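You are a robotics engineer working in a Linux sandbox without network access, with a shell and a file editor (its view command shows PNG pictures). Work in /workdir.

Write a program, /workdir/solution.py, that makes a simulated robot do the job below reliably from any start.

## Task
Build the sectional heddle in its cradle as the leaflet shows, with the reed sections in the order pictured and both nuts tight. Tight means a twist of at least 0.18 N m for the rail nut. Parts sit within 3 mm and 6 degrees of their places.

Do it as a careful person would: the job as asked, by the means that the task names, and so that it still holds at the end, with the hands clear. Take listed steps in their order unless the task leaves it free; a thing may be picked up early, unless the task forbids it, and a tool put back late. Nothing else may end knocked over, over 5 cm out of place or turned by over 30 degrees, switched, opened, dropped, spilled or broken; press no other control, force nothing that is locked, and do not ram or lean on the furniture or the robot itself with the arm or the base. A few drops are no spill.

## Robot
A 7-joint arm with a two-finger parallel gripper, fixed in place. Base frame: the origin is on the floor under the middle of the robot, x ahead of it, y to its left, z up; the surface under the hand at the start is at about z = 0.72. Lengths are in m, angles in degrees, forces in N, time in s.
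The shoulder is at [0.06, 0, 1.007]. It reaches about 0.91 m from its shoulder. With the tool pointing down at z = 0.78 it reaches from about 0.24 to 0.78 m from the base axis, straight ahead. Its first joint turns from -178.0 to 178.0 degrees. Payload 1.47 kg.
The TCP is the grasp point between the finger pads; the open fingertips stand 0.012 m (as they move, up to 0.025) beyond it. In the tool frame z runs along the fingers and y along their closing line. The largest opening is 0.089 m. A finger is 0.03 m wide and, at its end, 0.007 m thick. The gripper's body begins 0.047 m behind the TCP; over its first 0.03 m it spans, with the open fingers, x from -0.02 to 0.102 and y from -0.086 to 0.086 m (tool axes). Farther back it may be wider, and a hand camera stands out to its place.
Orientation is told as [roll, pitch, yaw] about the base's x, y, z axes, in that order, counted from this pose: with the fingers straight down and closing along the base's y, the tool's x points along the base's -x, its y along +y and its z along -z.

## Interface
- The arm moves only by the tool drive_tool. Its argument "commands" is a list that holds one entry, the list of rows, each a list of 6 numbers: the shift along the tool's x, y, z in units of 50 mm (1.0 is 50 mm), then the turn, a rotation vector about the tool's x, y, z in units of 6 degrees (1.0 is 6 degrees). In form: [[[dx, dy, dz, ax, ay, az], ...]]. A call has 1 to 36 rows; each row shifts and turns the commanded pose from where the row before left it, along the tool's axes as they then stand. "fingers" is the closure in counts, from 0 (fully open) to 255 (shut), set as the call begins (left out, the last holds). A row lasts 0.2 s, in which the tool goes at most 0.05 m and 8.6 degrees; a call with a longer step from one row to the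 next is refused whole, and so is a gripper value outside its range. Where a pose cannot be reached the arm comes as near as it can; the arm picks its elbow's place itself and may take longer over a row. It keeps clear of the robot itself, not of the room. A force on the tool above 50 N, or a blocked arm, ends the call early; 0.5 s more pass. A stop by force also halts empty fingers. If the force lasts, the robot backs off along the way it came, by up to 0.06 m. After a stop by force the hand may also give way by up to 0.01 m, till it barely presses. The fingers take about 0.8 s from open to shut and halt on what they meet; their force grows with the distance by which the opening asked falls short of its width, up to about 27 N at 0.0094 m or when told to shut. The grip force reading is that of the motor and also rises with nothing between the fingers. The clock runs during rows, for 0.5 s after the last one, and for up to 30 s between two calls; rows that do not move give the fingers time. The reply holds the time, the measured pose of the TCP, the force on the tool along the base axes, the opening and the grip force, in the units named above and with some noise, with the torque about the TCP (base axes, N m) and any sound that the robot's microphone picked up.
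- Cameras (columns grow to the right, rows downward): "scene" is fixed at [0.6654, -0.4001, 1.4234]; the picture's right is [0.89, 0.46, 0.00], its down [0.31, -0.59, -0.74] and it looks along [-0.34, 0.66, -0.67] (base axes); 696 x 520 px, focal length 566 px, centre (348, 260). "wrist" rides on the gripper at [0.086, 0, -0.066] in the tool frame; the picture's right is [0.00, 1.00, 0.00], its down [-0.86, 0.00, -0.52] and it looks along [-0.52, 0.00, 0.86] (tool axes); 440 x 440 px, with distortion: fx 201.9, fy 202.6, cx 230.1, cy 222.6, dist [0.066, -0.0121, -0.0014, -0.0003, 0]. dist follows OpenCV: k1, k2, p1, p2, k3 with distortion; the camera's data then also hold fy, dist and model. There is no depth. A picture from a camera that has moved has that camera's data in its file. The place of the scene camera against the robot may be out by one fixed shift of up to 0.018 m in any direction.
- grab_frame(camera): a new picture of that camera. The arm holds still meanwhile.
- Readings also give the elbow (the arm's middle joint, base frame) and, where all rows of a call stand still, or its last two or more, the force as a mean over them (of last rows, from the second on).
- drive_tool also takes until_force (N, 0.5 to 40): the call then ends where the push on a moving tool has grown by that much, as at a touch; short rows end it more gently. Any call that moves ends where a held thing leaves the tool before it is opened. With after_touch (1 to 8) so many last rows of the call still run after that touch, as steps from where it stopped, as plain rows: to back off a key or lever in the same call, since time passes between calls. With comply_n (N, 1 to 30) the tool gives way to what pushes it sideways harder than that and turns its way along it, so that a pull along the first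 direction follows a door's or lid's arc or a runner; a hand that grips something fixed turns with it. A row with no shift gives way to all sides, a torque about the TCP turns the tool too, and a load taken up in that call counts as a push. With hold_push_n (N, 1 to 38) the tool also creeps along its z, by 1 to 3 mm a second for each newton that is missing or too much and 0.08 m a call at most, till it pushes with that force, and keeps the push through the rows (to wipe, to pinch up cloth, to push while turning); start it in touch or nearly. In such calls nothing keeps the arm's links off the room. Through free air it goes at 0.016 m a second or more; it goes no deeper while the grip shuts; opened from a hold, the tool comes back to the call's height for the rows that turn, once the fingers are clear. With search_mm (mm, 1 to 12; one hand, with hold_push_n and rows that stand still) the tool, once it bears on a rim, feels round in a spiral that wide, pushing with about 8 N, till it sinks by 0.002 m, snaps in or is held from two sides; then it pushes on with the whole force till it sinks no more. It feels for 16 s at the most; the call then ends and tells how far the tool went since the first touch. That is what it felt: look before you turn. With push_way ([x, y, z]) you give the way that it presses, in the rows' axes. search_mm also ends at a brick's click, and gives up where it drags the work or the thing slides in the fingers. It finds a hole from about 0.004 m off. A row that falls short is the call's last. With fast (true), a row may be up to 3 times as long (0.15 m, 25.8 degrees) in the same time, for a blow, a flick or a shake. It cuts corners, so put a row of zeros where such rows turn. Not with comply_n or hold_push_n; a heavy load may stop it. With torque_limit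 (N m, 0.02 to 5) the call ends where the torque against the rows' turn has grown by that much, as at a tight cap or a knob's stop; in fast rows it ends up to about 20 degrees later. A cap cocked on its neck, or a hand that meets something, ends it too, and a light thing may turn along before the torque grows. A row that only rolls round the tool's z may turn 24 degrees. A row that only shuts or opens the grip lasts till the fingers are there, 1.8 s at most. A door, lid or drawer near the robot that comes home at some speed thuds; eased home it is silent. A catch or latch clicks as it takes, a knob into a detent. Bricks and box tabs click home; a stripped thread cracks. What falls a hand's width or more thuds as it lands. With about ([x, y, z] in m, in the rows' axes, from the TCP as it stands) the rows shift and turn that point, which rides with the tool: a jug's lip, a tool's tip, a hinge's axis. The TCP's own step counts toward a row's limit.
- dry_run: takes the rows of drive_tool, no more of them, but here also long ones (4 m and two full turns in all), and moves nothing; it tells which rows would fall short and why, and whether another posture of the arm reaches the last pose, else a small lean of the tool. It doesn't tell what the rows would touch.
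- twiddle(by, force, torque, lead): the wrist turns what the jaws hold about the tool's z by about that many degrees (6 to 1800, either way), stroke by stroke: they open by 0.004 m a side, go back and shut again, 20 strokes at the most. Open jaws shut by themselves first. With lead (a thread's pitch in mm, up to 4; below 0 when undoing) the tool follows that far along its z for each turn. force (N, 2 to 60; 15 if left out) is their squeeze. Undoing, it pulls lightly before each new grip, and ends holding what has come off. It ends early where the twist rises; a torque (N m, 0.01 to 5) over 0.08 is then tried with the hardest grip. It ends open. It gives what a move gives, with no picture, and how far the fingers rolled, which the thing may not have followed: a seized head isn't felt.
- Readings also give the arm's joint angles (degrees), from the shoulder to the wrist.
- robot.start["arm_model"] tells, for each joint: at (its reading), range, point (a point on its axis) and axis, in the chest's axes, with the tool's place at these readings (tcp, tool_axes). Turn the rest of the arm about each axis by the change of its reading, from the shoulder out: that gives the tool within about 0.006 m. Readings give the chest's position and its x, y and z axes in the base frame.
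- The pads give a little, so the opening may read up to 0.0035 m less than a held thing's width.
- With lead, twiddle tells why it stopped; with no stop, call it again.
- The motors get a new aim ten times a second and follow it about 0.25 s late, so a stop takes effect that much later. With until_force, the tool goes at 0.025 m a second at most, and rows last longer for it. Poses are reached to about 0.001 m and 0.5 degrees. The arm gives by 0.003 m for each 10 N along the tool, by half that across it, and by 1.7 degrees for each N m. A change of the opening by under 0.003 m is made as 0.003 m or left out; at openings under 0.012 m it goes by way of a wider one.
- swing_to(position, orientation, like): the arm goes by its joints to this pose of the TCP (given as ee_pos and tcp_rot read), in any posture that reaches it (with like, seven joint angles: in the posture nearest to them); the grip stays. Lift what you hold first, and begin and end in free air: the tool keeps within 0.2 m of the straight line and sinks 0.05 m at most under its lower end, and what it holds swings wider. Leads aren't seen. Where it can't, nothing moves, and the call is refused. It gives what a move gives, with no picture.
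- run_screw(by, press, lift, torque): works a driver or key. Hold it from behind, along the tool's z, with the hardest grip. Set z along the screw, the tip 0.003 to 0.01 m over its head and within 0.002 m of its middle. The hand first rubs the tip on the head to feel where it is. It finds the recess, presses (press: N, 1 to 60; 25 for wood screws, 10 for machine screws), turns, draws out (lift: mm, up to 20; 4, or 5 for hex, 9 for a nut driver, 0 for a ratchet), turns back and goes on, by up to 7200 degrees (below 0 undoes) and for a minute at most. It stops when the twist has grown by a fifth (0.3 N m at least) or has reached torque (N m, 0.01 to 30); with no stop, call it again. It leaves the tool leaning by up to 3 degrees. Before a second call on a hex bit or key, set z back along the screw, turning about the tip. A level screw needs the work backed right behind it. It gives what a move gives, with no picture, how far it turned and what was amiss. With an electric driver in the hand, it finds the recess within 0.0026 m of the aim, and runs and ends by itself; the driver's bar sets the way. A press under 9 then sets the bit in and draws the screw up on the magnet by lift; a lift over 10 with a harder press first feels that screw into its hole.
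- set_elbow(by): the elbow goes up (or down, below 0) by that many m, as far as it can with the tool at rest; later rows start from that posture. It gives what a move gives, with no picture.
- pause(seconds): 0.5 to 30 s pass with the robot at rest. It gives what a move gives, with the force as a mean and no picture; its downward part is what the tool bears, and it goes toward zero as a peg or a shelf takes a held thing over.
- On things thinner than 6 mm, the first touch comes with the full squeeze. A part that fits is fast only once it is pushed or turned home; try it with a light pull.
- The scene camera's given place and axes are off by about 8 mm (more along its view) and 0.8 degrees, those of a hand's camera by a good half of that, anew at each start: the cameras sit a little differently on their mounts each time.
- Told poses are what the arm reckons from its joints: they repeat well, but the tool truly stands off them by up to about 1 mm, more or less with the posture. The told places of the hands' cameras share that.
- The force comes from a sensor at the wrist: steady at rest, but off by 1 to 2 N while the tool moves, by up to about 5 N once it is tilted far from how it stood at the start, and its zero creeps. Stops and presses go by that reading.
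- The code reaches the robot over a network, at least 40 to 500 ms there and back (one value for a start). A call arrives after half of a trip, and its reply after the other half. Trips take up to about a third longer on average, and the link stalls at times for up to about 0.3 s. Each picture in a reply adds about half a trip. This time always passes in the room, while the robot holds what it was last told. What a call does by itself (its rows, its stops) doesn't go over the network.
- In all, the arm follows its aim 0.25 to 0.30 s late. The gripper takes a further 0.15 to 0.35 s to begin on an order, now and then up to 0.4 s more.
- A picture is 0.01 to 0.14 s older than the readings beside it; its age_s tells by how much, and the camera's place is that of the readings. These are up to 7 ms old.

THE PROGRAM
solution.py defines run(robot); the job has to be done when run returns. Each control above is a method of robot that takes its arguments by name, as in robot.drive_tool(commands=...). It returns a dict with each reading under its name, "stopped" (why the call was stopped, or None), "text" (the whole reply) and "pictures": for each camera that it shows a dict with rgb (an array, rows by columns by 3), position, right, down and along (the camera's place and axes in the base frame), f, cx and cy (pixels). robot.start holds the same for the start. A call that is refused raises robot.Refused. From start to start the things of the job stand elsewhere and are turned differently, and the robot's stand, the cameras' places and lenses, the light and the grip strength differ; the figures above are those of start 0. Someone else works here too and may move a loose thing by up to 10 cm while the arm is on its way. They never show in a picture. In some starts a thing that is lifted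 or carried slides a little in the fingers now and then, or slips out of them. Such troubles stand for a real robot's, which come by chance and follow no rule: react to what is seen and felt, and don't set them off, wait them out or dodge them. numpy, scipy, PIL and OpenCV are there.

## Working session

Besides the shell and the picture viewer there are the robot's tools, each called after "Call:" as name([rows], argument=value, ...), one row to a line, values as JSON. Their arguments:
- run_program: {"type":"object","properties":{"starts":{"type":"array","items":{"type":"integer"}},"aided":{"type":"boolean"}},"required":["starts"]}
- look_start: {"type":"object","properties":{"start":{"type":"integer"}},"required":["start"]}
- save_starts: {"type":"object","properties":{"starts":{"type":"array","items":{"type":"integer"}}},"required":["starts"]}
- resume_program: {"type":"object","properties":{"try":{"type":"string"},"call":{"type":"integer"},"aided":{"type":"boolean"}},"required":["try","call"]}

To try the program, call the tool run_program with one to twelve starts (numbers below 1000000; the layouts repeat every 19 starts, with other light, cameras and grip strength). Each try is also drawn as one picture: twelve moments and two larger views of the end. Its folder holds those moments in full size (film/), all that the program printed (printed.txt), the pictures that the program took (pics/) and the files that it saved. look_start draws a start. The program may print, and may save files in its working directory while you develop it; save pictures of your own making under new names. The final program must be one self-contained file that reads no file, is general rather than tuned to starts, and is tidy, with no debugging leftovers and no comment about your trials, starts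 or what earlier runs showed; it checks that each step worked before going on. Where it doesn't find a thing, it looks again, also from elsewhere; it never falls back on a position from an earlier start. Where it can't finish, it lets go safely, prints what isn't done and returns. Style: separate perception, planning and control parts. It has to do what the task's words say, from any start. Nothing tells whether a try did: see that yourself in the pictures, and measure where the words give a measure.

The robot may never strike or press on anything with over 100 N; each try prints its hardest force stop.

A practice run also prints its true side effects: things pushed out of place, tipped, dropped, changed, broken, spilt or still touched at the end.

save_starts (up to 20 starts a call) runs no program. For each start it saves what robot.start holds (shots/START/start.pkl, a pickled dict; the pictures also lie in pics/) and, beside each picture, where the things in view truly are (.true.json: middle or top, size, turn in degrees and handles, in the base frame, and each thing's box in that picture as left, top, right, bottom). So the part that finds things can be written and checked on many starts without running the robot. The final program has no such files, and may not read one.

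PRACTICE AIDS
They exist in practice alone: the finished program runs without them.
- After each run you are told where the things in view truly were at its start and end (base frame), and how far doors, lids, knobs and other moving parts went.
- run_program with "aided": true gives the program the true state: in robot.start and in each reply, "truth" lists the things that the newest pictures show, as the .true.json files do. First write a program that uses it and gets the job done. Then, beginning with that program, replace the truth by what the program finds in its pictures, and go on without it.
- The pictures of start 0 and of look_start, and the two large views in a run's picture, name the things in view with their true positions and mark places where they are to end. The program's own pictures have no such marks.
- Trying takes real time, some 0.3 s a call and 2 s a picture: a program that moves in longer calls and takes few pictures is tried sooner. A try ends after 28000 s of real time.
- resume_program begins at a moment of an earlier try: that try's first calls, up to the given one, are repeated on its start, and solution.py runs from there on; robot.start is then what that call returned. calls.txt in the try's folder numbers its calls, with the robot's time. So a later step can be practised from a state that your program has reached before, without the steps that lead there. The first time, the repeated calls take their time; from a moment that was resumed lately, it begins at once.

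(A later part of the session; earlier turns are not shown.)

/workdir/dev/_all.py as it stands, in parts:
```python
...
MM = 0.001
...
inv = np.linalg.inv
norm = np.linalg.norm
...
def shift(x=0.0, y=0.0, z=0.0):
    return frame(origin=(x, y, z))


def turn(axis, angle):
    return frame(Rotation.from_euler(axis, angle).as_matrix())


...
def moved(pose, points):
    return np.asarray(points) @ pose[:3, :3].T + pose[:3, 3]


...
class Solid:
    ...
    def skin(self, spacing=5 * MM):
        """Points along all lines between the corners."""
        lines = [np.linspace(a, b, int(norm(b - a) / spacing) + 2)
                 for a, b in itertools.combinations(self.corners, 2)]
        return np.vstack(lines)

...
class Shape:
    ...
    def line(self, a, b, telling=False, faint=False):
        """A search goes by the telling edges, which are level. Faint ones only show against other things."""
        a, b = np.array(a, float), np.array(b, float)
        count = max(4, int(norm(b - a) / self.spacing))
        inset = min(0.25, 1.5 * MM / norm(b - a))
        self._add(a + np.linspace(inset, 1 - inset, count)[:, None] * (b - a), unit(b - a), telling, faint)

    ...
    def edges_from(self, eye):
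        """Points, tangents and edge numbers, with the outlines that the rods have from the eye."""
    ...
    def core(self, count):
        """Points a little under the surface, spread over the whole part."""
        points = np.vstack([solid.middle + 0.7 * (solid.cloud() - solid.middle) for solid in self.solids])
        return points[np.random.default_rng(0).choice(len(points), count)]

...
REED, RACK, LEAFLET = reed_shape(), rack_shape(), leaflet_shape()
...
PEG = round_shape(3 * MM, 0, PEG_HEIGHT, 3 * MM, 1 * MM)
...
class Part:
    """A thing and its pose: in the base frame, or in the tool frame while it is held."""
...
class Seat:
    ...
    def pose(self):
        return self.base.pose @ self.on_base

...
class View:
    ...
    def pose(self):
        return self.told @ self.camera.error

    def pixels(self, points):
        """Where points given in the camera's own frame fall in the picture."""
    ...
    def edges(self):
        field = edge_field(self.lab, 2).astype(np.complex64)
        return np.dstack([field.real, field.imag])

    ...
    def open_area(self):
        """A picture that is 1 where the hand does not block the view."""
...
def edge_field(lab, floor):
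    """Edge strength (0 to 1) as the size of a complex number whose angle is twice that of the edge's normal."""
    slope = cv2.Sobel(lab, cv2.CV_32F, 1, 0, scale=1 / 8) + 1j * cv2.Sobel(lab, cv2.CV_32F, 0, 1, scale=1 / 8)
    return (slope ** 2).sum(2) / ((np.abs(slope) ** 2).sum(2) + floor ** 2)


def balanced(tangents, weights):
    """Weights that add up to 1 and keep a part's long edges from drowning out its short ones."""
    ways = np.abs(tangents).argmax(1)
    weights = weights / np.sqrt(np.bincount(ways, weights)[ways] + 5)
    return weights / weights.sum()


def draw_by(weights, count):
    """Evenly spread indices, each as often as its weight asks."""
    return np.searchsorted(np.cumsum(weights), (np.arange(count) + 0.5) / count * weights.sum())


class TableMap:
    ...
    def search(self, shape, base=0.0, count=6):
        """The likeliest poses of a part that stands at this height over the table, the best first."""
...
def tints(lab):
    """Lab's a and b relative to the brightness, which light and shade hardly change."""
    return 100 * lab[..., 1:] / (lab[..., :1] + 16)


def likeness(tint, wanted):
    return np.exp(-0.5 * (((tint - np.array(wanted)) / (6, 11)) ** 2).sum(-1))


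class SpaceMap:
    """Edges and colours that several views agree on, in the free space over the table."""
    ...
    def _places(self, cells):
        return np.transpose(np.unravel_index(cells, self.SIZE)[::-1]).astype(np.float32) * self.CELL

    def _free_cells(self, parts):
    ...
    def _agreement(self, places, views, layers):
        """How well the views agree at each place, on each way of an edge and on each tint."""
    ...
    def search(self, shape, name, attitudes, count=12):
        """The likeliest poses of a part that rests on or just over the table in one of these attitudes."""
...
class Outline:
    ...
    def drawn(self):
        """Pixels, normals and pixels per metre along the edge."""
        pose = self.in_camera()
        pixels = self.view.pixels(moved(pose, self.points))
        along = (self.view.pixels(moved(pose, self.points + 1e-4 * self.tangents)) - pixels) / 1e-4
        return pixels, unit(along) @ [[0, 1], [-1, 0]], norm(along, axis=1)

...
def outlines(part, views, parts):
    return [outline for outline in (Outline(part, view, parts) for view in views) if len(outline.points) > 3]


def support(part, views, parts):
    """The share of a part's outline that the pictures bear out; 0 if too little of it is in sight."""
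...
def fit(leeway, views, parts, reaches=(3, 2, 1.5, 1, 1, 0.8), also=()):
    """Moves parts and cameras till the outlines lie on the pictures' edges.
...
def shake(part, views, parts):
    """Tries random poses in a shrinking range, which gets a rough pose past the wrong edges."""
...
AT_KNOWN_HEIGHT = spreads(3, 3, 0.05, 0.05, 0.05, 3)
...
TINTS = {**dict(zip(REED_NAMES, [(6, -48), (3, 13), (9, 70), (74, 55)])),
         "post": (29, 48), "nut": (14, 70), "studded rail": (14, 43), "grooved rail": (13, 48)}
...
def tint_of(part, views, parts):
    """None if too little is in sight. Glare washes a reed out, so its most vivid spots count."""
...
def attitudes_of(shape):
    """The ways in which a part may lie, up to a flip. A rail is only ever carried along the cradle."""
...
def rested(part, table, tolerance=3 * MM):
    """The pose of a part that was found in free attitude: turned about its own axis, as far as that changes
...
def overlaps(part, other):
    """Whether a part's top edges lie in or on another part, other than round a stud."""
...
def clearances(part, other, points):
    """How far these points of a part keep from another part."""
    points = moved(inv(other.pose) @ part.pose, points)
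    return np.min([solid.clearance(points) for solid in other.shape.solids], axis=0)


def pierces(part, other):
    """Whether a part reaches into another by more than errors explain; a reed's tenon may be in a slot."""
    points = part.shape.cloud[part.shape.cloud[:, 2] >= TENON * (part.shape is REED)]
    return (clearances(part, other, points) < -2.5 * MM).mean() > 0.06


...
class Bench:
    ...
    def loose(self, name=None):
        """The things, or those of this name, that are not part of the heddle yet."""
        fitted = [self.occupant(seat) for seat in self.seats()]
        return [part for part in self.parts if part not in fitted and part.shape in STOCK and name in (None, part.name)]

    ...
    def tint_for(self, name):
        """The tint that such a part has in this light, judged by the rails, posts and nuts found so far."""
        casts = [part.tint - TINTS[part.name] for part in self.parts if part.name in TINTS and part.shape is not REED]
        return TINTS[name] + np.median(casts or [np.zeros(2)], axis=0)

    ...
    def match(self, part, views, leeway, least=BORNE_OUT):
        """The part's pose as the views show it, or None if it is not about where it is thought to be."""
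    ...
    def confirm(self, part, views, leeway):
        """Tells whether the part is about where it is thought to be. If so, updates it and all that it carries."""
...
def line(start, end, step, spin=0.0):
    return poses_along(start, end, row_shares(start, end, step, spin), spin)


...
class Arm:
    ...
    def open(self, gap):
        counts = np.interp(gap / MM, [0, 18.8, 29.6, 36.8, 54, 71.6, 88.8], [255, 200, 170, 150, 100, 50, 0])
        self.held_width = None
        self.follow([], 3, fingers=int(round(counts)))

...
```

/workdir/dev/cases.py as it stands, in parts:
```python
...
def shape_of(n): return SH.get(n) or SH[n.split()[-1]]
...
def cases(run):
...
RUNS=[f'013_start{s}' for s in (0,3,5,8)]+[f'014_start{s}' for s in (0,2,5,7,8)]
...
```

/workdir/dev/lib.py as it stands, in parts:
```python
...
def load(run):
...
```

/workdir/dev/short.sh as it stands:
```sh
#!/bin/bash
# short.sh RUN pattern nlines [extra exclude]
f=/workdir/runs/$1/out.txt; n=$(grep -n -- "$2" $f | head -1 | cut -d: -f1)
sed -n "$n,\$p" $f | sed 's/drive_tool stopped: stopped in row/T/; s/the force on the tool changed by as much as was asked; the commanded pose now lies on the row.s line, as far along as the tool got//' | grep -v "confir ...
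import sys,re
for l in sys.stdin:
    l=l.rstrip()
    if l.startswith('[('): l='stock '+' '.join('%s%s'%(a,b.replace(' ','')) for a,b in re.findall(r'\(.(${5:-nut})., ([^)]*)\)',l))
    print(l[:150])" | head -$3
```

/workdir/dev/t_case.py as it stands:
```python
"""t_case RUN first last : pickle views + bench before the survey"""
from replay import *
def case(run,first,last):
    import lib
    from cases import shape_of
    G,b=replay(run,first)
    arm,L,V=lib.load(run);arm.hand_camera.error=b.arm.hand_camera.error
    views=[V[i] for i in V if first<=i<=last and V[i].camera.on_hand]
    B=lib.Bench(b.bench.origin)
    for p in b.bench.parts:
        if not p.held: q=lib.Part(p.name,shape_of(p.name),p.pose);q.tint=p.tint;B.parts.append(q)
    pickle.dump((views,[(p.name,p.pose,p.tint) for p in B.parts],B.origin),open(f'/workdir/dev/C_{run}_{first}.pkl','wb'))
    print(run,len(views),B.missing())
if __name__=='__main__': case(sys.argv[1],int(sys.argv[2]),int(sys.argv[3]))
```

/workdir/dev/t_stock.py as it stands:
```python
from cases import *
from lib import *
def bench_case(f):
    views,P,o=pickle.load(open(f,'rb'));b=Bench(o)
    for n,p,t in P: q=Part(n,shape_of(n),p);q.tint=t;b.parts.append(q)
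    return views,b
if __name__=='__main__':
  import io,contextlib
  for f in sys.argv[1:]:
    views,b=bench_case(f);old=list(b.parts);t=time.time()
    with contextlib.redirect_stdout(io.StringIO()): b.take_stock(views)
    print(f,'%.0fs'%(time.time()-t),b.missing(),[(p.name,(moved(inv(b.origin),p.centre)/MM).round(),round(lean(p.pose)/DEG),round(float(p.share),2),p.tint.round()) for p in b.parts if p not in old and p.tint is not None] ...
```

View /workdir/v/v.png

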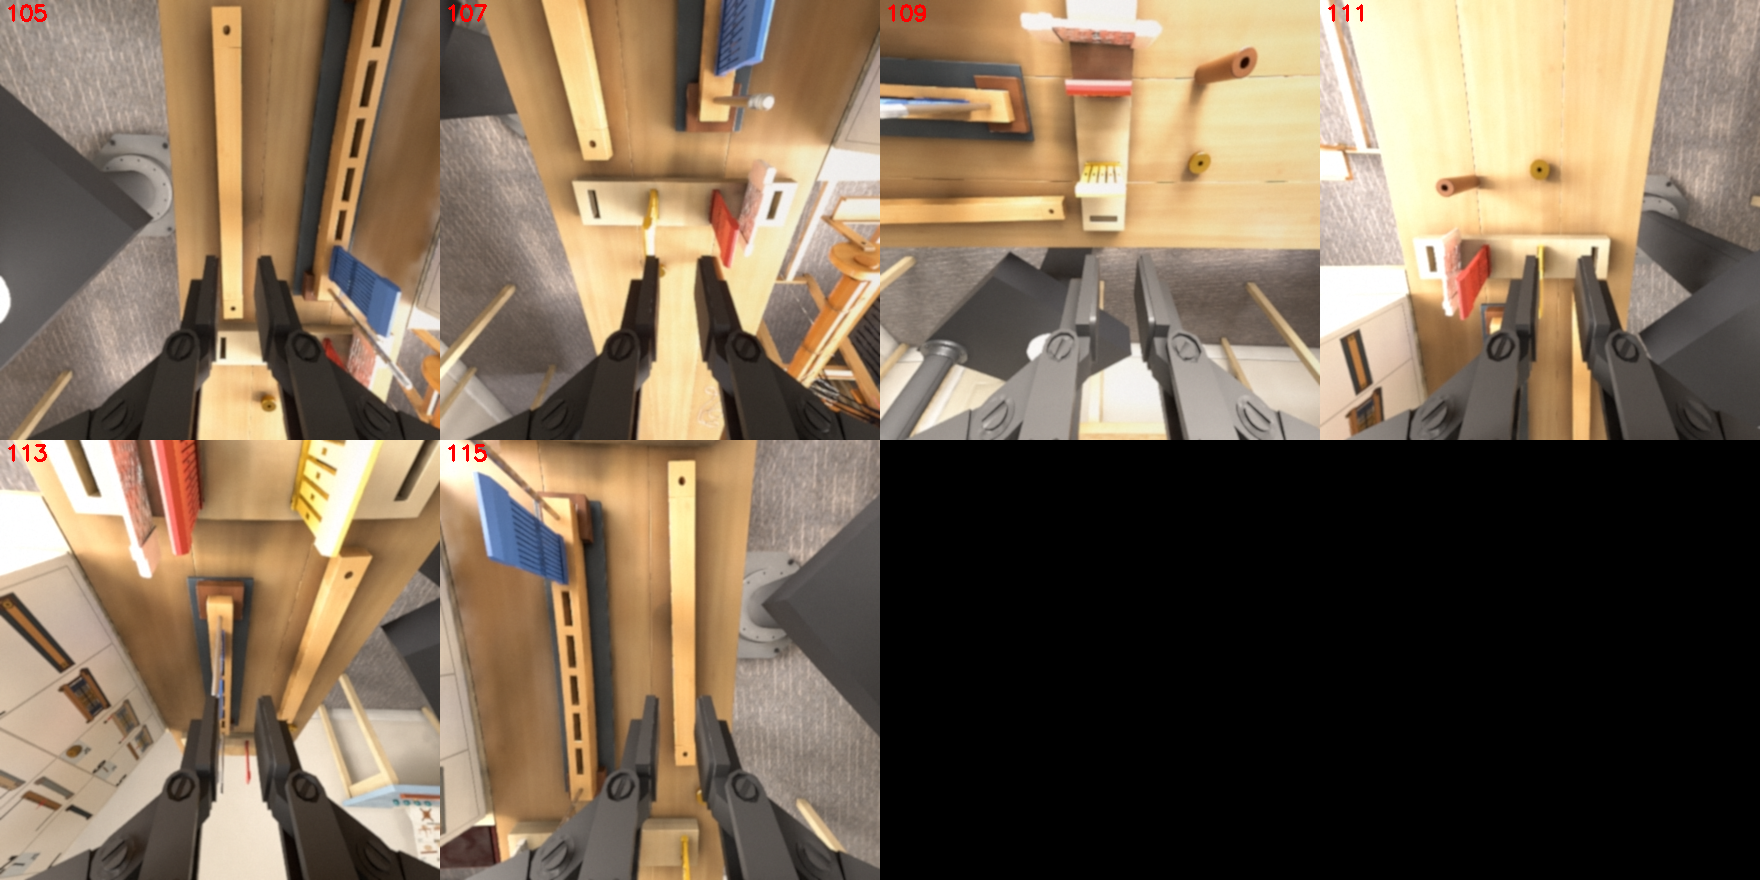

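```bash
cd /workdir/dev && python3 t_case.py 036_start68 92 121 && python3 t_case.py 036_start68 122 151 && cat > t_68.py <<'E'
from t_stock import *
import io,contextlib
for f in sys.argv[2:]:
    views,b=bench_case(f);name=sys.argv[1];shape=shape_of(name)
    with contextlib.redirect_stdout(io.StringIO()):
        for p in b.loose(): b.confirm(p,views,AT_KNOWN_HEIGHT)
    space=SpaceMap(views,b.origin,b.parts,{name:b.tint_for(name)})
    poses=space.search(shape,name,attitudes_of(shape))
    trials=[Part(name,shape,p) for p in poses]+[Part(name,shape,p@shape.flip) for p in poses]
    for part in trials:
        c0=moved(inv(b.origin),part.centre)/MM
        shake(part,views,b.parts);s1=support(part,views,b.parts)
        propped=any(clearances(part,o,shape.cloud).min()<2.5*MM for o in b.parts)
        part.pose=rested(part,b.origin,3*MM if propped else 6*MM)
        fit({part:AT_KNOWN_HEIGHT},views,b.parts,reaches=(2,1.5,1))
        t=tint_of(part,views,b.parts)
        print(c0.round(),(moved(inv(b.origin),part.centre)/MM).round(),(inv(b.origin)@part.pose)[:3,2].round(2),(inv(b.origin)@part.pose)[:3,0].round(2),round(s1,2),round(support(part,views,b.parts),2),t if t is None else t.round(),[o.name for o in b.parts if pierces(part,o)],[o.name for o in b.parts if overlaps(part,o)])
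E
python3 t_68.py "white reed" C_036_start68_92.pkl C_036_start68_122.pkl
```

```text
036_start68 12 ['white reed']
036_start68 12 ['white reed']
[-167.  147.   28.] [-169.  153.   22.] [-1.    0.03 -0.01] [-0.   -0.48 -0.88] 0.27 0.3 [ 4. 18.] ['leaflet'] ['leaflet']
[-168.  141.   43.] [-166.  143.   41.] [-0.98 -0.04  0.19] [-0.15 -0.41 -0.9 ] 0.32 0.33 [ 4. 18.] [] []
[-168.  146.   38.] [-173.  151.   30.] [-0.97 -0.06  0.23] [-0.21 -0.3  -0.93] 0.3 0.29 [ 4. 18.] ['leaflet'] []
[-159.  138.   46.] [-160.  142.   43.] [-0.99 -0.06  0.13] [-0.1  -0.39 -0.92] 0.32 0.32 [ 4. 17.] [] []
[190. 125.  65.] [193. 122.  66.] [-0.82 -0.32  0.48] [-0.03 -0.8  -0.6 ] 0.28 0.27 [0. 2.] [] []
[-176.  147.   28.] [-183.  154.   23.] [-0.99  0.09 -0.12] [ 0.   -0.78 -0.62] 0.42 0.29 [ 1. 20.] ['leaflet'] []
[-160.  144.   31.] [-170.  153.   23.] [-1.    0.04 -0.02] [ 0.   -0.45 -0.9 ] 0.26 0.26 [ 4. 17.] ['leaflet'] ['leaflet']
[-132.  151.   76.] [-143.  158.   73.] [ 0.01 -0.1   0.99] [ 1.   -0.09 -0.02] 0.4 0.4 [ 6. 22.] [] []
[-165.  136.   48.] [-171.  138.   39.] [-1.    0.05 -0.07] [-0.04 -0.97 -0.23] 0.27 0.28 [10. 22.] [] ['leaflet']
[-173.  141.   36.] [-178.  149.   27.] [-0.99  0.08 -0.08] [-0.09 -1.    0.04] 0.33 0.35 [ 1. 18.] ['leaflet'] ['leaflet']
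[-179.  133.   81.] [-181.  133.   80.] [0.21 0.4  0.89] [-0.96 -0.07  0.26] 0.18 0.18 [ 9. 23.] [] []
[197. 122.  65.] [192. 122.  64.] [-0.82 -0.29  0.5 ] [-0.09 -0.8  -0.6 ] 0.27 0.28 [0. 2.] [] []
[-167.  147.   28.] [-157.  154.   26.] [ 1.    0.07 -0.05] [-0.03 -0.15 -0.99] 0.27 0.26 [ 4. 17.] ['leaflet'] ['leaflet']
[-168.  141.   43.] [-160.  139.   47.] [ 0.99  0.1  -0.1 ] [-0.06 -0.34 -0.94] 0.3 0.31 [ 5. 17.] [] []
[-168.  146.   38.] [-160.  152.   28.] [ 1.    0.04 -0.01] [-0.01 -0.15 -0.99] 0.28 0.27 [ 4. 17.] ['leaflet'] ['leaflet']
[-159.  138.   46.] [-160.  142.   43.] [ 1. -0. -0.] [-0.   -0.38 -0.93] 0.33 0.32 [ 4. 17.] [] []
[190. 125.  65.] [195. 120.  66.] [ 0.56  0.51 -0.65] [ 0.07 -0.82 -0.57] 0.33 0.34 [0. 0.] [] []
[-176.  147.   28.] [-179.  152.   29.] [ 0.98  0.1  -0.15] [-0.13 -0.2  -0.97] 0.28 0.21 [ 9. 20.] ['leaflet'] ['leaflet']
[-160.  144.   31.] [-160.  154.   27.] [ 1.    0.03 -0.  ] [-0.   -0.04 -1.  ] 0.27 0.28 [ 4. 16.] ['leaflet'] ['leaflet']
[-132.  151.   76.] [-132.  155.   77.] [-0.09  0.17 -0.98] [-1.   -0.02  0.09] 0.38 0.39 [ 4. 17.] ['leaflet'] ['leaflet']
[-165.  136.   48.] [-162.  133.   46.] [ 0.99 -0.05  0.11] [0.02 0.95 0.3 ] 0.22 0.22 [ 6. 26.] [] []
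[-173.  141.   36.] [-171.  146.   32.] [ 0.99 -0.08  0.08] [0.08 1.   0.04] 0.27 0.27 [ 5. 22.] ['leaflet'] ['leaflet']
[-179.  133.   81.] [-182.  133.   77.] [-0.32 -0.21 -0.92] [ 0.91  0.19 -0.36] 0.22 0.22 [13. 31.] [] []
[197. 122.  65.] [193. 116.  72.] [ 0.82  0.36 -0.45] [-0.04 -0.74 -0.67] 0.27 0.27 [-0.  0.] [] []
[-179.  145.   40.] [-178.  152.   34.] [-1.    0.05 -0.02] [-0.04 -0.94 -0.35] 0.31 0.31 [ 6. 20.] ['leaflet'] ['leaflet']
[143. 148.  44.] [140. 139.  47.] [ 0.99 -0.05  0.16] [-0.06  0.79  0.61] 0.26 0.27 [ 6. 13.] [] []
[-180.  147.   28.] [-179.  153.   25.] [-0.99 -0.03  0.12] [-0.09 -0.52 -0.85] 0.34 0.24 [ 1. 18.] ['leaflet'] []
[-177.  140.   45.] [-179.  145.   40.] [-0.97  0.21 -0.09] [-0.12 -0.79 -0.6 ] 0.3 0.3 [ 5. 19.] [] ['leaflet']
[156. 141.  48.] [157. 138.  46.] [ 1.    0.05 -0.06] [-0.03 -0.48 -0.88] 0.23 0.25 [0. 2.] [] []
[-177.  150.   34.] [-177.  154.   33.] [-0.95 -0.12  0.3 ] [-0.26 -0.27 -0.93] 0.29 0.2 [ 8. 18.] ['leaflet'] []
[139. 138.  51.] [136. 134.  56.] [ 0.93 -0.23  0.27] [-0.    0.75  0.66] 0.34 0.34 [ 6. 13.] [] []
[158. 148.  44.] [162. 150.  44.] [ 1.   -0.03  0.03] [ 0.01 -0.58 -0.82] 0.34 0.34 [0. 1.] [] []
[-171.  144.   40.] [-173.  145.   41.] [-0.99  0.09 -0.09] [ 0.04 -0.44 -0.9 ] 0.32 0.32 [ 4. 19.] [] []
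[-254.   54.   30.] [-257.   59.   23.] [-0.03 -1.   -0.05] [ 0.85 -0.   -0.52] 0.15 0.16 [ 8. 22.] ['rack'] ['rack', 'blue reed']
[-197.  151.   75.] [-196.  159.   68.] [0.36 0.09 0.93] [ 0.89  0.26 -0.37] 0.14 0.14 [ 4. 17.] [] []
[-194.  145.   81.] [-183.  154.   80.] [0.55 0.03 0.83] [ 0.78  0.34 -0.53] 0.14 0.14 [ 4. 18.] [] []
[-179.  145.   40.] [-178.  151.   28.] [ 0.99  0.1  -0.1 ] [-0.08 -0.19 -0.98] 0.22 0.21 [ 6. 20.] ['leaflet'] ['leaflet']
[143. 148.  44.] [139. 151.  44.] [-0.97  0.13 -0.2 ] [-0.03 -0.89 -0.45] 0.3 0.29 [ 7. 13.] ['leaflet'] ['leaflet']
[-180.  147.   28.] [-182.  153.   30.] [ 0.98  0.11 -0.18] [-0.11 -0.45 -0.89] 0.36 0.26 [ 6. 20.] ['leaflet'] ['leaflet']
[-177.  140.   45.] [-184.  144.   44.] [ 0.98 -0.08  0.15] [ 0.11 -0.42 -0.9 ] 0.26 0.26 [ 5. 19.] [] []
[156. 141.  48.] [161. 138.  49.] [-1.    0.06  0.07] [-0.09 -0.73 -0.67] 0.22 0.22 [ 7. 11.] [] []
[-177.  150.   34.] [-178.  151.   31.] [ 0.98  0.07 -0.19] [-0.17 -0.24 -0.96] 0.21 0.21 [ 4. 18.] ['leaflet'] ['leaflet']
[139. 138.  51.] [135. 138.  54.] [-0.82  0.41 -0.41] [ 0.08 -0.62 -0.78] 0.3 0.31 [ 7. 14.] [] ['leaflet']
[158. 148.  44.] [159. 153.  40.] [-0.99  0.09 -0.09] [-0.   -0.71 -0.7 ] 0.39 0.38 [ 7. 11.] ['leaflet'] ['leaflet']
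[-171.  144.   40.] [-161.  152.   28.] [ 0.99 -0.05  0.11] [ 0.09 -0.24 -0.97] 0.27 0.27 [ 4. 17.] ['leaflet'] ['leaflet']
[-254.   54.   30.] [-255.   50.   26.] [-0.02  1.   -0.03] [-0.88 -0.    0.47] 0.23 0.26 [ 4. 24.] [] ['rack']
[-197.  151.   75.] [-197.  149.   67.] [-0.26 -0.27 -0.93] [ 0.96 -0.02 -0.27] 0.27 0.27 [ 7. 27.] [] []
[-194.  145.   81.] [-193.  138.   78.] [-0.27 -0.05 -0.96] [ 0.96  0.08 -0.28] 0.24 0.25 [ 8. 27.] [] []
```

```bash
cd /workdir/dev && ls C_*.pkl S_*.pkl; cat t_fall.py; cat > t_68b.py <<'E'
from t_stock import *
import io,contextlib
for f in sys.argv[2:]:
    views,b=bench_case(f);name=sys.argv[1];shape=shape_of(name)
    space=SpaceMap(views,b.origin,b.parts,{name:b.tint_for(name)})
    poses=space.search(shape,name,attitudes_of(shape),200)
    print([ (k,(moved(inv(b.origin)@p,shape.middle)/MM).round().tolist()) for k,p in enumerate(poses) if moved(inv(b.origin)@p,shape.middle)[1]<.11])
    part=Part(name,shape,b.origin@shift(.259,.052,.040)@turn('y',np.pi/2)@shift(*-shape.middle))
    for p in part.pose,part.pose@shape.flip:
        part.pose=p;shake(part,views,b.parts);print(moved(inv(b.origin),part.centre)/MM,support(part,views,b.parts),tint_of(part,views,b.parts),(inv(b.origin)@part.pose)[:3,:3].ravel())
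E
python3 t_68b.py "white reed" C_036_start68_92.pkl C_036_start68_122.pkl
```

```text
C_015_start25_170.pkl
C_019_start5_54.pkl
C_035_start58.pkl
C_035_start62.pkl
C_036_start68_122.pkl
C_036_start68_92.pkl
S_022_start20.pkl
S_022_start30.pkl
S_022_start34.pkl
S_023_start41.pkl
S_023_start52.pkl
S_035_start68.pkl
from cases import *
def fallen_cases(runs):
  for run in runs:
    for k,c in enumerate(cases(run)):
        t=c['truth']
        if not t or t['tilt']==0: continue
        pose,d=pickle.load(open(f'/workdir/dev/P_{run}_{k}.pkl','rb'))
        if d>6: continue
        b=c['bench'];p=Part(c['name'],shape_of(c['name']),pose);p.pose=rested(p,b.origin);b.parts.append(p)
        kin=Kinematics(pickle.load(open(f'/workdir/shots/{run.split("start")[1]}/start.pkl','rb')))
        yield run,k,b,p,Planner(kin,b)
def say(pl,plan):
    o=inv(pl.bench.origin);out=''
    for T in plan.part.pose@plan.grip.tool,plan.seat.pose@plan.turned@plan.grip.tool:
        j=pl.kinematics.solve(T);t=pl.terrain(plan.part)
        out+=' (%d,%d) lean %d cam %+d roll %d room %d j5,6=%d,%d;'%(*(o@T)[:2,3]/MM,np.arccos(-T[2,2])/DEG,np.sign(T[2,0]),np.arcsin(T[2,1])/DEG,t.room(moved(T,plan.grip.cloud))/MM,*j[4:6]/DEG)
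    return out+' w%d/%d z%d %s'%(plan.grip.width/MM,plan.grip.opening/MM,moved(plan.grip.tool,plan.grip.pads)[2]/MM,'UP' if lean(plan.seat.pose)<.1 else 'lying')
def simulate(tag,b,p,pl):
    seat=[s for s in b.seats() if s.name==p.name and not b.occupant(s)][0]
    for step in range(5):
        t0=time.time();plan=pl.next_step(p,seat,hand_pose(b.origin))
        if isinstance(plan,Drag):
            print(tag,p.name,'%.0fs'%(time.time()-t0),'DRAG',(plan.way@b.origin[:3,:3]/MM).round(),'lean %d'%(np.arccos(-(p.pose@plan.tool)[2,2])/DEG),flush=True)
            p.pose=shift(*plan.way)@put_down(p.shape,p.pose,b.origin,np.abs(p.pose[2,:2 if p.shape in(REED,POST) else 3]).argmax());continue
        print(tag,p.name,'%.0fs'%(time.time()-t0),(plan.part.name if plan.part is not p else '')+say(pl,plan)+(' SEAT' if plan.seat is seat else '' if plan.seat.guided else ' table') if plan else ('none; usable',len(list(pl.usable(fallen_grips_for(p.shape),p.pose,pl.terrain(p))))),flush=True)
        if not plan or plan.part is p and lean(plan.seat.pose)<.1: break
        q=plan.part;q.pose=plan.seat.pose@plan.turned;q.pose=put_down(q.shape,q.pose,b.origin,np.abs(q.pose[2,:3]).argmax());q.pose=rested(q,b.origin)
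if __name__=='__main__':
  for run,k,b,p,pl in fallen_cases(sys.argv[1:]):
    if p.shape is NUT:
        for s in b.seats()[:10]:
            if not b.occupant(s):
                for q in b.loose(s.name)[:1]: b.parts.remove(q)
                b.parts.append(Part(s.name,s.shape,s.pose))
    simulate(f'{run[-1]}.{k}',b,p,pl)
    if p.shape is NUT:
        p.pose=b.origin@shift(-.33,-.09)@NUT.flip;simulate('flipped',b,p,pl)
[(30, [-78.0, -20.0, 77.0]), (36, [166.0, 105.0, 53.0]), (39, [219.0, 107.0, 53.0]), (40, [171.0, 110.0, 75.0]), (46, [386.0, -207.0, 26.0]), (47, [-97.0, -22.0, 56.0]), (48, [172.0, 108.0, 50.0]), (50, [-81.0, -23.0, 62.0]), (51, [155.0, 107.0, 56.0]), (52, [172.0, 102.0, 59.0]), (57, [-106.0, -22.0, 53.0]), (58, [-90.0, -23.0, 59.0]), (60, [-254.0, 54.0, 30.0]), (65, [-90.0, -20.0, 77.0]), (66, [152.0, 98.0, 68.0]), (73, [-97.0, -28.0, 47.0]), (77, [389.0, -198.0, 38.0]), (78, [-84.0, -20.0, 68.0]), (80, [163.0, 99.0, 62.0]), (81, [187.0, 99.0, 62.0]), (90, [-72.0, -23.0, 56.0]), (93, [-81.0, 23.0, 31.0]), (96, [149.0, 104.0, 59.0]), (97, [-196.0, 107.0, 62.0]), (111, [-67.0, -31.0, 38.0]), (113, [-121.0, -22.0, 53.0]), (114, [-124.0, -28.0, 47.0]), (115, [-88.0, -28.0, 47.0]), (119, [-75.0, -21.0, 66.0]), (122, [179.0, 101.0, 62.0]), (124, [-205.0, 101.0, 65.0]), (127, [-58.0, -19.0, 77.0]), (128, [178.0, 93.0, 71.0]), (130, [-87.0, -27.0, 25.0]), (131, [-69.0, -27.0, 25.0]), (132, [-57.0, -27.0, 25.0]), (133, [-92.0, 27.0, 24.0]), (136, [302.0, -205.0, 28.0]), (137, [-102.0, -26.0, 59.0]), (140, [-115.0, -22.0, 59.0]), (144, [232.0, 102.0, 56.0]), (146, [307.0, -199.0, 43.0]), (151, [-102.0, -20.0, 74.0]), (152, [-250.0, 54.0, 39.0]), (155, [-435.0, 4.0, 65.0]), (156, [188.0, 108.0, 76.0]), (160, [412.0, 90.0, 71.0]), (168, [382.0, -213.0, 18.0]),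 (169, [-77.0, -26.0, 25.0]), (170, [-45.0, -27.0, 25.0]), (171, [-32.0, -26.0, 25.0]), (172, [-20.0, -26.0, 25.0]), (173, [-11.0, -26.0, 25.0]), (174, [57.0, -27.0, 25.0]), (175, [-91.0, -22.0, 50.0]), (176, [-136.0, -25.0, 54.0]), (177, [-83.0, 27.0, 24.0]), (178, [232.0, 108.0, 47.0]), (180, [-33.0, -23.0, 62.0]), (181, [-98.0, 24.0, 30.0]), (182, [-90.0, 23.0, 31.0]), (186, [388.0, -204.0, 33.0]), (187, [-96.0, -23.0, 65.0]), (188, [-66.0, -23.0, 65.0]), (189, [-108.0, -21.0, 63.0]), (193, [226.0, 107.0, 52.0]), (195, [169.0, 96.0, 65.0]), (198, [-69.0, -20.0, 77.0])]
[258.23  52.7   40.74] 0.6380292990554808 [17.77 30.16] [ 0.    0.03  1.    0.    1.   -0.03 -1.    0.    0.  ]
[262.16  52.06  42.78] 0.38460279835367384 [18.3  29.95] [ 0.07 -0.04 -1.    0.   -1.    0.04 -1.   -0.01 -0.07]
[(3, [-254.0, 54.0, 30.0]), (18, [139.0, -24.0, 52.0]), (33, [-441.0, 67.0, 71.0]), (39, [-438.0, 26.0, 73.0]), (56, [-436.0, 26.0, 64.0]), (57, [-439.0, 45.0, 71.0]), (62, [23.0, 6.0, 55.0]), (67, [-444.0, 25.0, 68.0]), (68, [-439.0, 65.0, 78.0]), (78, [116.0, -25.0, 53.0]), (79, [-444.0, 73.0, 62.0]), (82, [-99.0, -16.0, 68.0]), (85, [-442.0, 59.0, 72.0]), (88, [-260.0, 54.0, 36.0]), (92, [-77.0, -26.0, 25.0]), (93, [-68.0, -26.0, 25.0]), (95, [-109.0, -25.0, 44.0]), (96, [-97.0, -21.0, 54.0]), (98, [144.0, -21.0, 58.0]), (99, [110.0, -22.0, 57.0]), (100, [8.0, 6.0, 55.0]), (101, [38.0, 6.0, 55.0]), (102, [53.0, 6.0, 55.0]), (107, [-442.0, 54.0, 59.0]), (108, [109.0, 108.0, 59.0]), (114, [-106.0, -18.0, 65.0]), (115, [382.0, 96.0, 68.0]), (118, [255.0, 51.0, 71.0]), (119, [-443.0, 52.0, 80.0]), (125, [-114.0, -30.0, 30.0]), (126, [-54.0, -30.0, 30.0]), (127, [137.0, -25.0, 44.0]), (128, [-31.0, 6.0, 52.0]), (132, [-106.0, -21.0, 57.0]), (134, [-106.0, -22.0, 50.0]), (138, [262.0,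 51.0, 57.0]), (142, [104.0, 105.0, 65.0]), (144, [-447.0, 41.0, 75.0]), (145, [-445.0, 28.0, 57.0]), (152, [-438.0, 17.0, 76.0]), (153, [-444.0, 35.0, 81.0]), (154, [-262.0, 83.0, 81.0]), (158, [144.0, -25.0, 47.0]), (159, [116.0, -27.0, 42.0]), (162, [116.0, -30.0, 32.0]), (163, [-87.0, -30.0, 30.0]), (164, [-115.0, -21.0, 54.0]), (165, [108.0, -27.0, 40.0]), (166, [222.0, 108.0, 53.0]), (171, [-64.0, -30.0, 32.0]), (172, [101.0, -25.0, 50.0]), (175, [47.0, 3.0, 61.0]), (176, [130.0, 108.0, 59.0]), (180, [-443.0, 31.0, 73.0]), (188, [112.0, -26.0, 25.0]), (189, [83.0, -27.0, 42.0]), (191, [-133.0, -21.0, 54.0]), (192, [-79.0, -21.0, 54.0]), (193, [-67.0, -21.0, 54.0]), (194, [87.0, -20.0, 56.0]), (195, [-43.0, 6.0, 52.0]), (196, [-77.0, 27.0, 24.0])]
[258.26  52.8   40.52] 0.6248456012621644 [14.76 29.82] [-0.    0.03  1.    0.    1.   -0.03 -1.    0.   -0.  ]
[260.15  52.52  41.57] 0.44370285908654683 [13.85 29.05] [ 0.1  -0.05 -0.99  0.   -1.    0.05 -0.99 -0.01 -0.1 ]
```

```bash
cd /workdir/dev && ls P_* | wc -l && ls /workdir/runs | tr '\n' ' ' && cat > t_rank.py <<'E'
from t_stock import *
import io,contextlib
def search2(self,shape,name,attitudes):
    sides=[shape.edges_from(eye) for eye in np.eye(3)[:2]]
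    points,tangents=(np.vstack([side[k] for side in sides]) for k in (0,1))
    chosen=draw_by(balanced(tangents,np.ones(len(points))),43)
    points,tangents=np.vstack([points[chosen],shape.core(20)]),tangents[chosen]
    strides=np.array([1,self.SIZE[2],self.SIZE[1]*self.SIZE[2]]);length=self.LEVELS*strides[2]
    best,which,starts=np.zeros((2,length),np.uint8),np.zeros((2,length),int),[]
    for number,attitude in enumerate(attitudes):
        starts.append(shift(*-moved(attitude,points).min(0))@attitude)
        cells=(moved(starts[-1],points)/self.CELL+0.5).astype(int);cells[:,2]=np.minimum(cells[:,2],self.SIZE[0]-self.LEVELS-2)
        layers=[self.edges[way] for way in np.abs(tangents@attitude[:3,:3].T@self.WAYS.T).argmax(1)]
        score=np.zeros(length,np.uint8);f=cells@strides
        for k,(fs,ls) in enumerate(((f[:43],layers),(f[43:],[self.colours[name]]*20))):
            for first,layer in zip(fs,ls): score+=layer[first:first+length]
            better=np.flatnonzero(score>best[k]);best[k,better],which[k,better]=score[better],number
    out=[]
    for k in 0,1:
        cells=np.argsort(~best[k],kind='stable')[:30000];mids=np.array([moved(s,shape.middle) for s in starts])
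        C=moved(self.origin,self._places(cells)-self.CELL/2+mids[which[k,cells]]);out.append((C,best[k,cells]))
    return out
def rank(C,S,true,r1=.007,r2=.05,most=99):
    found=np.zeros((0,3))
    for c,s in zip(C,S):
        d=norm(found-c,axis=1)
        if (d<r1).any() or (d<r2).sum()>=most: continue
        if norm(c-true)<.007: return len(found),int(s),int(S[0])
        found=np.vstack([found,c])
        if len(found)>150: break
    return None,0,int(S[0])
def all_cases():
    for f in 'C_036_start68_92.pkl','C_036_start68_122.pkl':
        views,b=bench_case(f);yield f,views,b,'white reed',moved(b.origin,[.2582,.0527,.0406])
    for run in RUNS:
        for k,c in enumerate(cases(run)):
            t=c['truth']
            if not t or t['tilt']==0 or 'rail' in c['name']: continue
            pose,d=pickle.load(open(f'/workdir/dev/P_{run}_{k}.pkl','rb'))
            yield f'{run}.{k}',c['views'],c['bench'],c['name'],moved(pose,shape_of(c['name']).middle) if d<6 else np.array(t['centre'])
if __name__=='__main__':
  for tag,views,b,name,true in all_cases():
    shape=shape_of(name);t0=time.time();space=SpaceMap(views,b.origin,b.parts,{name:b.tint_for(name)})
    out=search2(space,shape,name,attitudes_of(shape))
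    print(tag,name,(moved(inv(b.origin),true)/MM).round(),'edges',rank(*out[0],true),rank(*out[0],true,most=2)[0],'both',rank(*out[1],true),rank(*out[1],true,most=2)[0],'%.0fs'%(time.time()-t0),flush=True)
E
timeout 570 python3 t_rank.py
```

```text
26
002_start9 003_start0 004_start0 005_start0 006_start0 007_start1 007_start12 007_start18 007_start3 008_start3 009_start3 010_start3 011_start12 011_start18 011_start2 012_start1 012_start2 012_start4 012_start5 012_start6 012_start7 013_start0 013_start3 013_start5 013_start8 014_start0 014_start2 014_start3 014_start5 014_start7 014_start8 015_start20 015_start22 015_start25 015_start27 015_start29 015_start30 015_start32 015_start33 015_start34 015_start35 016_start35 017_start35 018_start5 019_start5 020_start5 021_start20 022_start20 022_start25 022_start27 022_start30 022_start32 022_start34 022_start35 023_start38 023_start39 023_start40 023_start41 023_start42 023_start43 023_start45 023_start47 023_start50 023_start52 023_start55 023_start56 024_start0 025_start0 026_start3 027_start2 028_start2 029_start1 030_start5 031_start8 032_start1 033_start7 035_start58 035_start59 035_start62 035_start63 035_start65 035_start67 035_start68 035_start69 035_start70 035_start72 035_start73 035_start75 036_start58 036_start62 036_start67 036_start68 036_start75 036_start76 036_start77 036_start78 C_036_start68_92.pkl white reed [258.  53.  41.] edges (None, 0, 103) 31 both (None, 0, 164) None 13s
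C_036_start68_122.pkl white reed [258.  53.  41.] edges (93, 87, 100) 18 both (None, 0, 161) None 14sTraceback (most recent call last):
  File "/workdir/dev/t_rank.py", line 43, in <module>
    shape=shape_of(name);t0=time.time();space=SpaceMap(views,b.origin,b.parts,{name:b.tint_for(name)})
                                                                                    ~~~~~~~~~~^^^^^^
  File "/workdir/dev/_all.py", line 1030, in tint_for
    casts = [part.tint - TINTS[part.name] for part in self.parts if part.name in TINTS and part.shape is not REED]
             ~~~~~~~~~~^~~~~~~~~~~~~~~~~~
TypeError: unsupported operand type(s) for -: 'tuple' and 'tuple'
```

```bash
cd /workdir/dev && cat > t_rank2.py <<'E'
from t_rank import *
def area(view,parts):
    mask=np.ones(view.rgb.shape[:2],np.uint8)
    for part in parts:
      for solid in part.shape.solids:
        points=moved(inv(view.pose)@part.pose,solid.skin(15*MM));points=points[points[:,2]>5*MM]
        if len(points)>2: cv2.fillConvexPoly(mask,cv2.convexHull(view.pixels(points).round().astype(np.int32)),0)
    return cv2.erode(mask,np.ones((5,5),np.uint8))
def lines(view,parts):
    mask=np.ones(view.rgb.shape[:2],np.uint8)
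    for part in parts:
        if part.shape is LEAFLET or part.shape is PEG: continue
        for o in outlines(part,[view],parts):
            px,n,g=o.drawn();al=(n@[[0,-1],[1,0]])*(g*part.shape.spacing/2)[:,None]
            for a,b in zip(px-al,px+al): cv2.line(mask,tuple(a.round().astype(int).tolist()),tuple(b.round().astype(int).tolist()),0,5)
    return mask
class SM(SpaceMap):
    def __init__(self,views,origin,parts,wanted,mode):
        self.origin=origin@shift(-0.52,-0.24,0)
        layers=[]
        for view in views:
            m=view.open_area().astype(np.float32);e=edge_field(cv2.GaussianBlur(view.lab,(0,0),1),2).astype(np.complex64)
            c=np.dstack([likeness(tints(view.lab),tint) for tint in wanted.values()]).astype(np.float32)
            if 'A' in mode: m*=.2+.8*area(view,parts)
            if 'T' in mode: m*=.15+.85*area(view,[p for p in parts if p.shape in(LEAFLET,REED)])
            if 'L' in mode: m*=lines(view,parts)
            if 'E' in mode: e*=lines(view,parts)
            if 'Z' in mode: a=area(view,[p for p in parts if p.shape is LEAFLET]);e*=.5+.5*a;c*=(.5+.5*a)[...,None]
            layers.append((m,e,c))
        free=self._free_cells(parts)
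        marks=np.zeros((len(self.WAYS)+len(wanted),len(free)),np.uint8)
        for cells in np.split(np.arange(len(free)),self.SIZE[0]):
            cells=cells[free[cells]]
            marks[:,cells]=np.clip(self._agreement(self._places(cells),views,layers),0,4).T
        for row in marks: row[:]=ndimage.maximum_filter(row.reshape(self.SIZE),2).ravel()
        self.edges,self.colours=marks[:len(self.WAYS)],dict(zip(wanted,marks[len(self.WAYS):]))
if __name__=='__main__':
  modes=sys.argv[1].split(',');lo,hi=int(sys.argv[2]),int(sys.argv[3])
  for i,(tag,views,b,name,true) in enumerate(all_cases()):
    if not lo<=i<hi: continue
    for p in b.parts: p.tint=np.array(p.tint if p.tint is not None else (0,0),float)
    for mode in modes:
        shape=shape_of(name);t0=time.time();space=SM(views,b.origin,b.parts,{name:b.tint_for(name) if tag[0]=='C' else TINTS[name]},mode)
        out=search2(space,shape,name,attitudes_of(shape))
        print(tag[-12:],name,mode,(moved(inv(b.origin),true)/MM).round(),'edges',rank(*out[0],true),rank(*out[0],true,most=2)[0],'both',rank(*out[1],true),rank(*out[1],true,most=2)[0],'%.0fs'%(time.time()-t0),flush=True)
E
(timeout 570 python3 t_rank2.py A,T,TL,E,EZ,ET 0 1 > /tmp/a.txt 2>&1 &) ; timeout 570 python3 t_rank2.py A,T,TL,E,EZ,ET 1 2; sleep 3; cat /tmp/a.txt
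```

```text
rt68_122.pkl white reed A [258.  53.  41.] edges (30, 73, 88) None both (None, 0, 149) None 18s
rt68_122.pkl white reed T [258.  53.  41.] edges (None, 0, 100) 19 both (None, 0, 156) None 18s
rt68_122.pkl white reed TL [258.  53.  41.] edges (3, 83, 90) None both (None, 0, 149) None 19s
rt68_122.pkl white reed E [258.  53.  41.] edges (69, 73, 86) 11 both (None, 0, 160) None 19s
rt68_122.pkl white reed EZ [258.  53.  41.] edges (24, 73, 86) 3 both (None, 0, 149) None 19s
rt68_122.pkl white reed ET [258.  53.  41.] edges (10, 76, 86) None both (None, 0, 149) None 19s
art68_92.pkl white reed A [258.  53.  41.] edges (4, 73, 76) 2 both (None, 0, 150) None 18s
art68_92.pkl white reed T [258.  53.  41.] edges (142, 85, 103) 14 both (None, 0, 151) None 18s
art68_92.pkl white reed TL [258.  53.  41.] edges (1, 82, 84) 1 both (None, 0, 151) None 18s
art68_92.pkl white reed E [258.  53.  41.] edges (41, 76, 87) 10 both (None, 0, 164) None 18s
art68_92.pkl white reed EZ [258.  53.  41.] edges (0, 76, 76) 0 both (None, 0, 148) None 18s
art68_92.pkl white reed ET [258.  53.  41.] edges (0, 78, 78) 0 both (None, 0, 151) None 19s
```

```bash
cd /workdir/dev && sed -i 's/most=2/most=4/g' t_rank2.py && export OMP_NUM_THREADS=1 OPENBLAS_NUM_THREADS=1 && (nohup python3 t_rank2.py -,TL,ET 0 14 > /tmp/a.txt 2>&1 &) ; sleep 5; (nohup python3 t_rank2.py -,TL,ET 14 40 > /tmp/b.txt 2>&1 &); cd ..; dev/short.sh 036_start58 "^grooved rail" 75
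```

```text
grooved rail 522.6 257
   grip grooved rail 163 180 0 [62.   -0.   29.42] to [ -0.02   0.73 112.67  -0.16   0.01  -0.08]
   confirm grooved rail 0.99 [-0.05 -0.11 -0.02 -0.   -0.02  0.03]
   closed 0.026 [ 0.61  0.07 -0.36 -0.14  0.1   0.1 ]
   confirm studded rail 0.58 [-0.43 -3.05 -0.03  0.    0.   -0.8 ]
   confirm studded rail 0.32 [-0.45 -4.06 -0.04  0.   -0.   -0.46] wide
   miss [-0.22  0.58  0.03  0.2   0.06  0.38]
   miss [-0.25  0.31 -0.01  0.09 -0.15 -0.13]
   left [-0.06 -0.58 29.85  0.03 -1.35 -0.05] [0.1, 1.7, 0.9] [-0.37, -0.18, 0.05]
   drawn off 1.1 [ 0.8  1.1 -1.3]
   miss [ 0.24 -0.53 -1.87 -0.23  0.77 -0.04]
   miss [-0.58  0.16 -0.33  0.07  0.14 -0.11]
   miss [ 0.46 -0.15 -0.75  0.03  0.13 -0.08]
   left [ 0.52  0.21 28.26  0.11 -0.58 -0.04] [0.3, 1.4, 1.0] [-0.4, -0.14, 0.0]
   drawn off 1.0 [ 0.5  0.9 -1.1]
   miss [-0.83  0.33 -1.37 -0.38  0.8   0.05]
   miss [ 0.31  0.19  0.25 -0.11 -0.18  0.02]
   left [ 1.1  -0.15 27.92 -0.42 -0.37  0.08] [0.5, 1.4, -0.4] [-0.21, 0.0, 0.0]
   [291] T 5:  F=[-0.4, 2.1, 0.7]
   hold [-3.75  0.75  5.25] SLID [0.07 0.81 0.53] [-0.19 -0.16 -0.01  0.03 -0.03  0.05]
   left [ 0.33  0.32 14.42 -0.37 -1.96  0.16] [-0.4, 2.1, 0.7] [-0.15, -0.03, 0.05]
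   drawn off 0.9 [ 0.6  1.  -4.8]
Setback: the grooved rail is stuck in its seat.
295
   [295] T 10:  F=[0.5, 0.9, -0.3]
   confirm nut 0.97 [ 0.03 -0.13 -0.   -0.    0.   -0.  ]
   confirm nut 0.96 [ 0.02  0.13  0.    0.   -0.    0.  ]
   confirm blue reed 0.17 [-0.02 -0.41 -0.01  0.   -0.02  1.68]
   confirm blue reed 0.2 [ 0.57 -0.86 -0.01 -0.   -0.    0.01] wide
   confirm white reed 0.19 [ 0.35 -1.1  -0.02  0.   -0.    0.3 ]
   confirm white reed 0.2 [ 0.58 -1.49 -0.02  0.   -0.02  1.7 ] wide
   confirm yellow reed 0.18 [ 0.33  0.7   0.01 -0.   -0.01  0.74]
   confirm yellow reed 0.16 [ 0.35  0.28  0.    0.    0.   -0.42] wide
   confirm post 0.2 [ 0.05  0.17  0.   -0.   -0.    0.13]
   confirm post 0.28 [ 2.08  2.51  0.03  0.   -0.    0.08] wide
survey 326 [ 3.04 -0.3  -5.81  0.06  0.22 -0.08]
stock nut416,-123,-1,0.91 nut-381,-80,-1,0.83
Setback: not found: studded rail, blue reed, white reed, yellow reed, post.
326
   confirm nut 0.96 [-0.33  0.02  0.   -0.   -0.    0.01]
   confirm nut 0.96 [-0.11  0.07 -0.   -0.    0.   -0.  ]
survey 356 [ 3.04 -0.3  -5.81  0.06  0.22 -0.08]
stock nut416,-123,-1,0.91 nut-381,-80,-1,0.83
Setback: not found: studded rail, blue reed, white reed, yellow reed, post.
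356
   confirm nut 0.96 [ 0.41 -0.04  0.   -0.    0.   -0.  ]
   confirm nut 0.96 [ 0.14  0.13 -0.    0.   -0.    0.01]
survey 386 [ 3.04 -0.3  -5.81  0.06  0.22 -0.08]
stock nut416,-123,-1,0.91 nut-381,-79,-1,0.83
Setback: not found: studded rail, blue reed, white reed, yellow reed, grooved rail.
386
   confirm nut 0.95 [ 0.01  0.14  0.   -0.    0.   -0.  ]
   confirm nut 0.93 [ 0.01 -0.31 -0.   -0.   -0.    0.01]
   confirm post 0.31 [ 0.19 -0.82  0.78 -0.07 -0.    0.02]
   confirm post 0.36 [ 0.24 -3.8   0.94 -2.4  -0.    0.61] wide
survey 416 [ 3.04 -0.3  -5.81  0.06  0.22 -0.08]
stock nut416,-123,-1,0.91 nut-381,-80,-1,0.83
studded rail 965.5 416
Setback: no way was found to bring the studded rail to its place.
416
   confirm nut 0.96 [-0.22  0.02  0.   -0.   -0.    0.  ]
   confirm nut 0.98 [-0.21  0.18  0.    0.   -0.    0.01]
   confirm white reed 0.16 [-0.49  0.81  0.34  0.45  0.29 -0.03]
   confirm white reed 0.18 [-0.33  0.59  0.58  0.72  0.47 -0.05] wide
survey 446 [ 3.04 -0.3  -5.81  0.06  0.22 -0.08]
stock nut416,-123,-1,0.91 nut-381,-80,-1,0.83
studded rail 1066.5 446
Setback: no way was found to bring the studded rail to its place.
446
   confirm nut 0.97 [ 0.24 -0.26 -0.    0.    0.   -0.  ]
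   confirm nut 0.89 [-0.02 -0.03 -0.    0.   -0.    0.01]
survey 476 [ 3.04 -0.3  -5.81  0.06  0.22 -0.08]
stock nut417,-123,-1,0.91 nut-381,-80,-1,0.83
studded rail 1168.1 476
Setback: no way was found to bring the studded rail to its place.
```

```bash
cd /workdir && cat > dev/t_base.py <<'E'
import glob,re,numpy as np,collections
np.set_printoptions(precision=2,suppress=True,linewidth=200)
D=collections.defaultdict(list)
for f in sorted(glob.glob('runs/02[23]_*/out.txt')+glob.glob('runs/03[56]_*/out.txt')):
    cur=None;first=False
    for l in open(f):
        if l.startswith('   grip'): cur=' '.join(w for w in l.split()[1:3] if w.isalpha());first=True;closed=False
        if l.startswith('   closed'): closed=True
        if l.startswith(('Setback','   left')): cur=None
        m=re.match(r'   confirm (cradle|studded rail|grooved rail|rack) ([\d.]+) \[(.*)\]\s*(wide)?',l)
        if m and cur and closed and not m[4]:
            v=np.array(m[3].split(),float);D[(cur.split()[-1] if 'rail' not in cur else cur,m[1],first)].append([float(m[2]),v[0],v[1],v[5]])
            if float(m[2])>.42 and (abs(v[0])>1.5 or abs(v[1])>1.5 or abs(v[5])>.5): print(f,cur,first,l.strip())
            first=False
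for k,v in sorted(D.items()):
    v=np.array(v);g=v[v[:,0]>.42]
    print(k,len(v),len(g),'support',np.quantile(v[:,0],[.1,.5,.9]),'rms',np.sqrt((g[:,1:]**2).mean(0)) if len(g) else '','max',np.abs(g[:,1:]).max(0) if len(g) else '')
E
python3 dev/t_base.py
```

```text
runs/022_start27/out.txt studded rail True confirm cradle 0.99 [ 1.69 -0.08  0.02  0.   -0.01 -0.04]
runs/022_start27/out.txt blue reed True confirm studded rail 0.99 [-1.81 -0.09 -0.01 -0.   -0.    0.15]
runs/022_start27/out.txt nut False confirm grooved rail 0.99 [ 1.6   0.19  0.01 -0.   -0.    0.04]
runs/022_start27/out.txt nut True confirm grooved rail 0.92 [-1.88 -0.76 -0.01 -0.   -0.01  0.15]
runs/035_start65/out.txt studded rail True confirm cradle 0.92 [ 1.79  0.04 -0.02  0.    0.01  0.04]
runs/035_start70/out.txt studded rail True confirm cradle 0.98 [-1.66 -0.14 -0.02  0.   -0.01  0.01]
runs/035_start70/out.txt blue reed True confirm studded rail 0.97 [ 1.73  0.52 -0.   -0.    0.   -0.09]
runs/036_start58/out.txt grooved rail True confirm studded rail 0.58 [-0.43 -3.05 -0.03  0.    0.   -0.8 ]
runs/036_start62/out.txt studded rail True confirm cradle 0.98 [ 1.51  0.42 -0.    0.   -0.    0.03]
runs/036_start67/out.txt post True confirm studded rail 0.93 [ 1.74  0.05  0.    0.   -0.    0.15]
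runs/036_start67/out.txt nut True confirm grooved rail 0.78 [ 1.66  0.34  0.01 -0.   -0.01  0.16]
runs/036_start75/out.txt nut True confirm grooved rail 0.99 [ 1.59  0.96  0.01 -0.    0.01  0.54]
runs/036_start78/out.txt nut True confirm grooved rail 0.85 [ 0.45  0.09  0.01  0.   -0.01  0.53]
('grooved rail', 'studded rail', False) 80 0 support [0. 0. 0.] rms  max 
('grooved rail', 'studded rail', True) 38 35 support [0.45 0.75 0.88] rms [0.48 0.78 0.23] max [1.28 3.05 0.8 ]
('nut', 'grooved rail', False) 108 108 support [0.86 0.92 0.97] rms [0.29 0.16 0.04] max [1.6  0.47 0.15]
('nut', 'grooved rail', True) 66 66 support [0.84 0.91 0.96] rms [0.72 0.57 0.2 ] max [1.88 1.21 0.54]
('post', 'studded rail', False) 146 146 support [0.81 0.9  0.96] rms [0.31 0.19 0.05] max [1.45 0.59 0.22]
('post', 'studded rail', True) 70 70 support [0.86 0.92 0.96] rms [0.56 0.36 0.17] max [1.74 0.93 0.47]
('reed', 'studded rail', False) 704 704 support [0.82 0.93 0.99] rms [0.24 0.22 0.08] max [1.15 0.95 0.43]
('reed', 'studded rail', True) 215 215 support [0.8  0.95 0.99] rms [0.4  0.36 0.12] max [1.81 0.99 0.44]
('studded rail', 'cradle', False) 97 97 support [0.77 0.87 0.94] rms [0.19 0.16 0.06] max [0.49 0.43 0.19]
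('studded rail', 'cradle', True) 35 35 support [0.89 0.94 0.99] rms [0.88 0.21 0.07] max [1.79 0.49 0.22]
```

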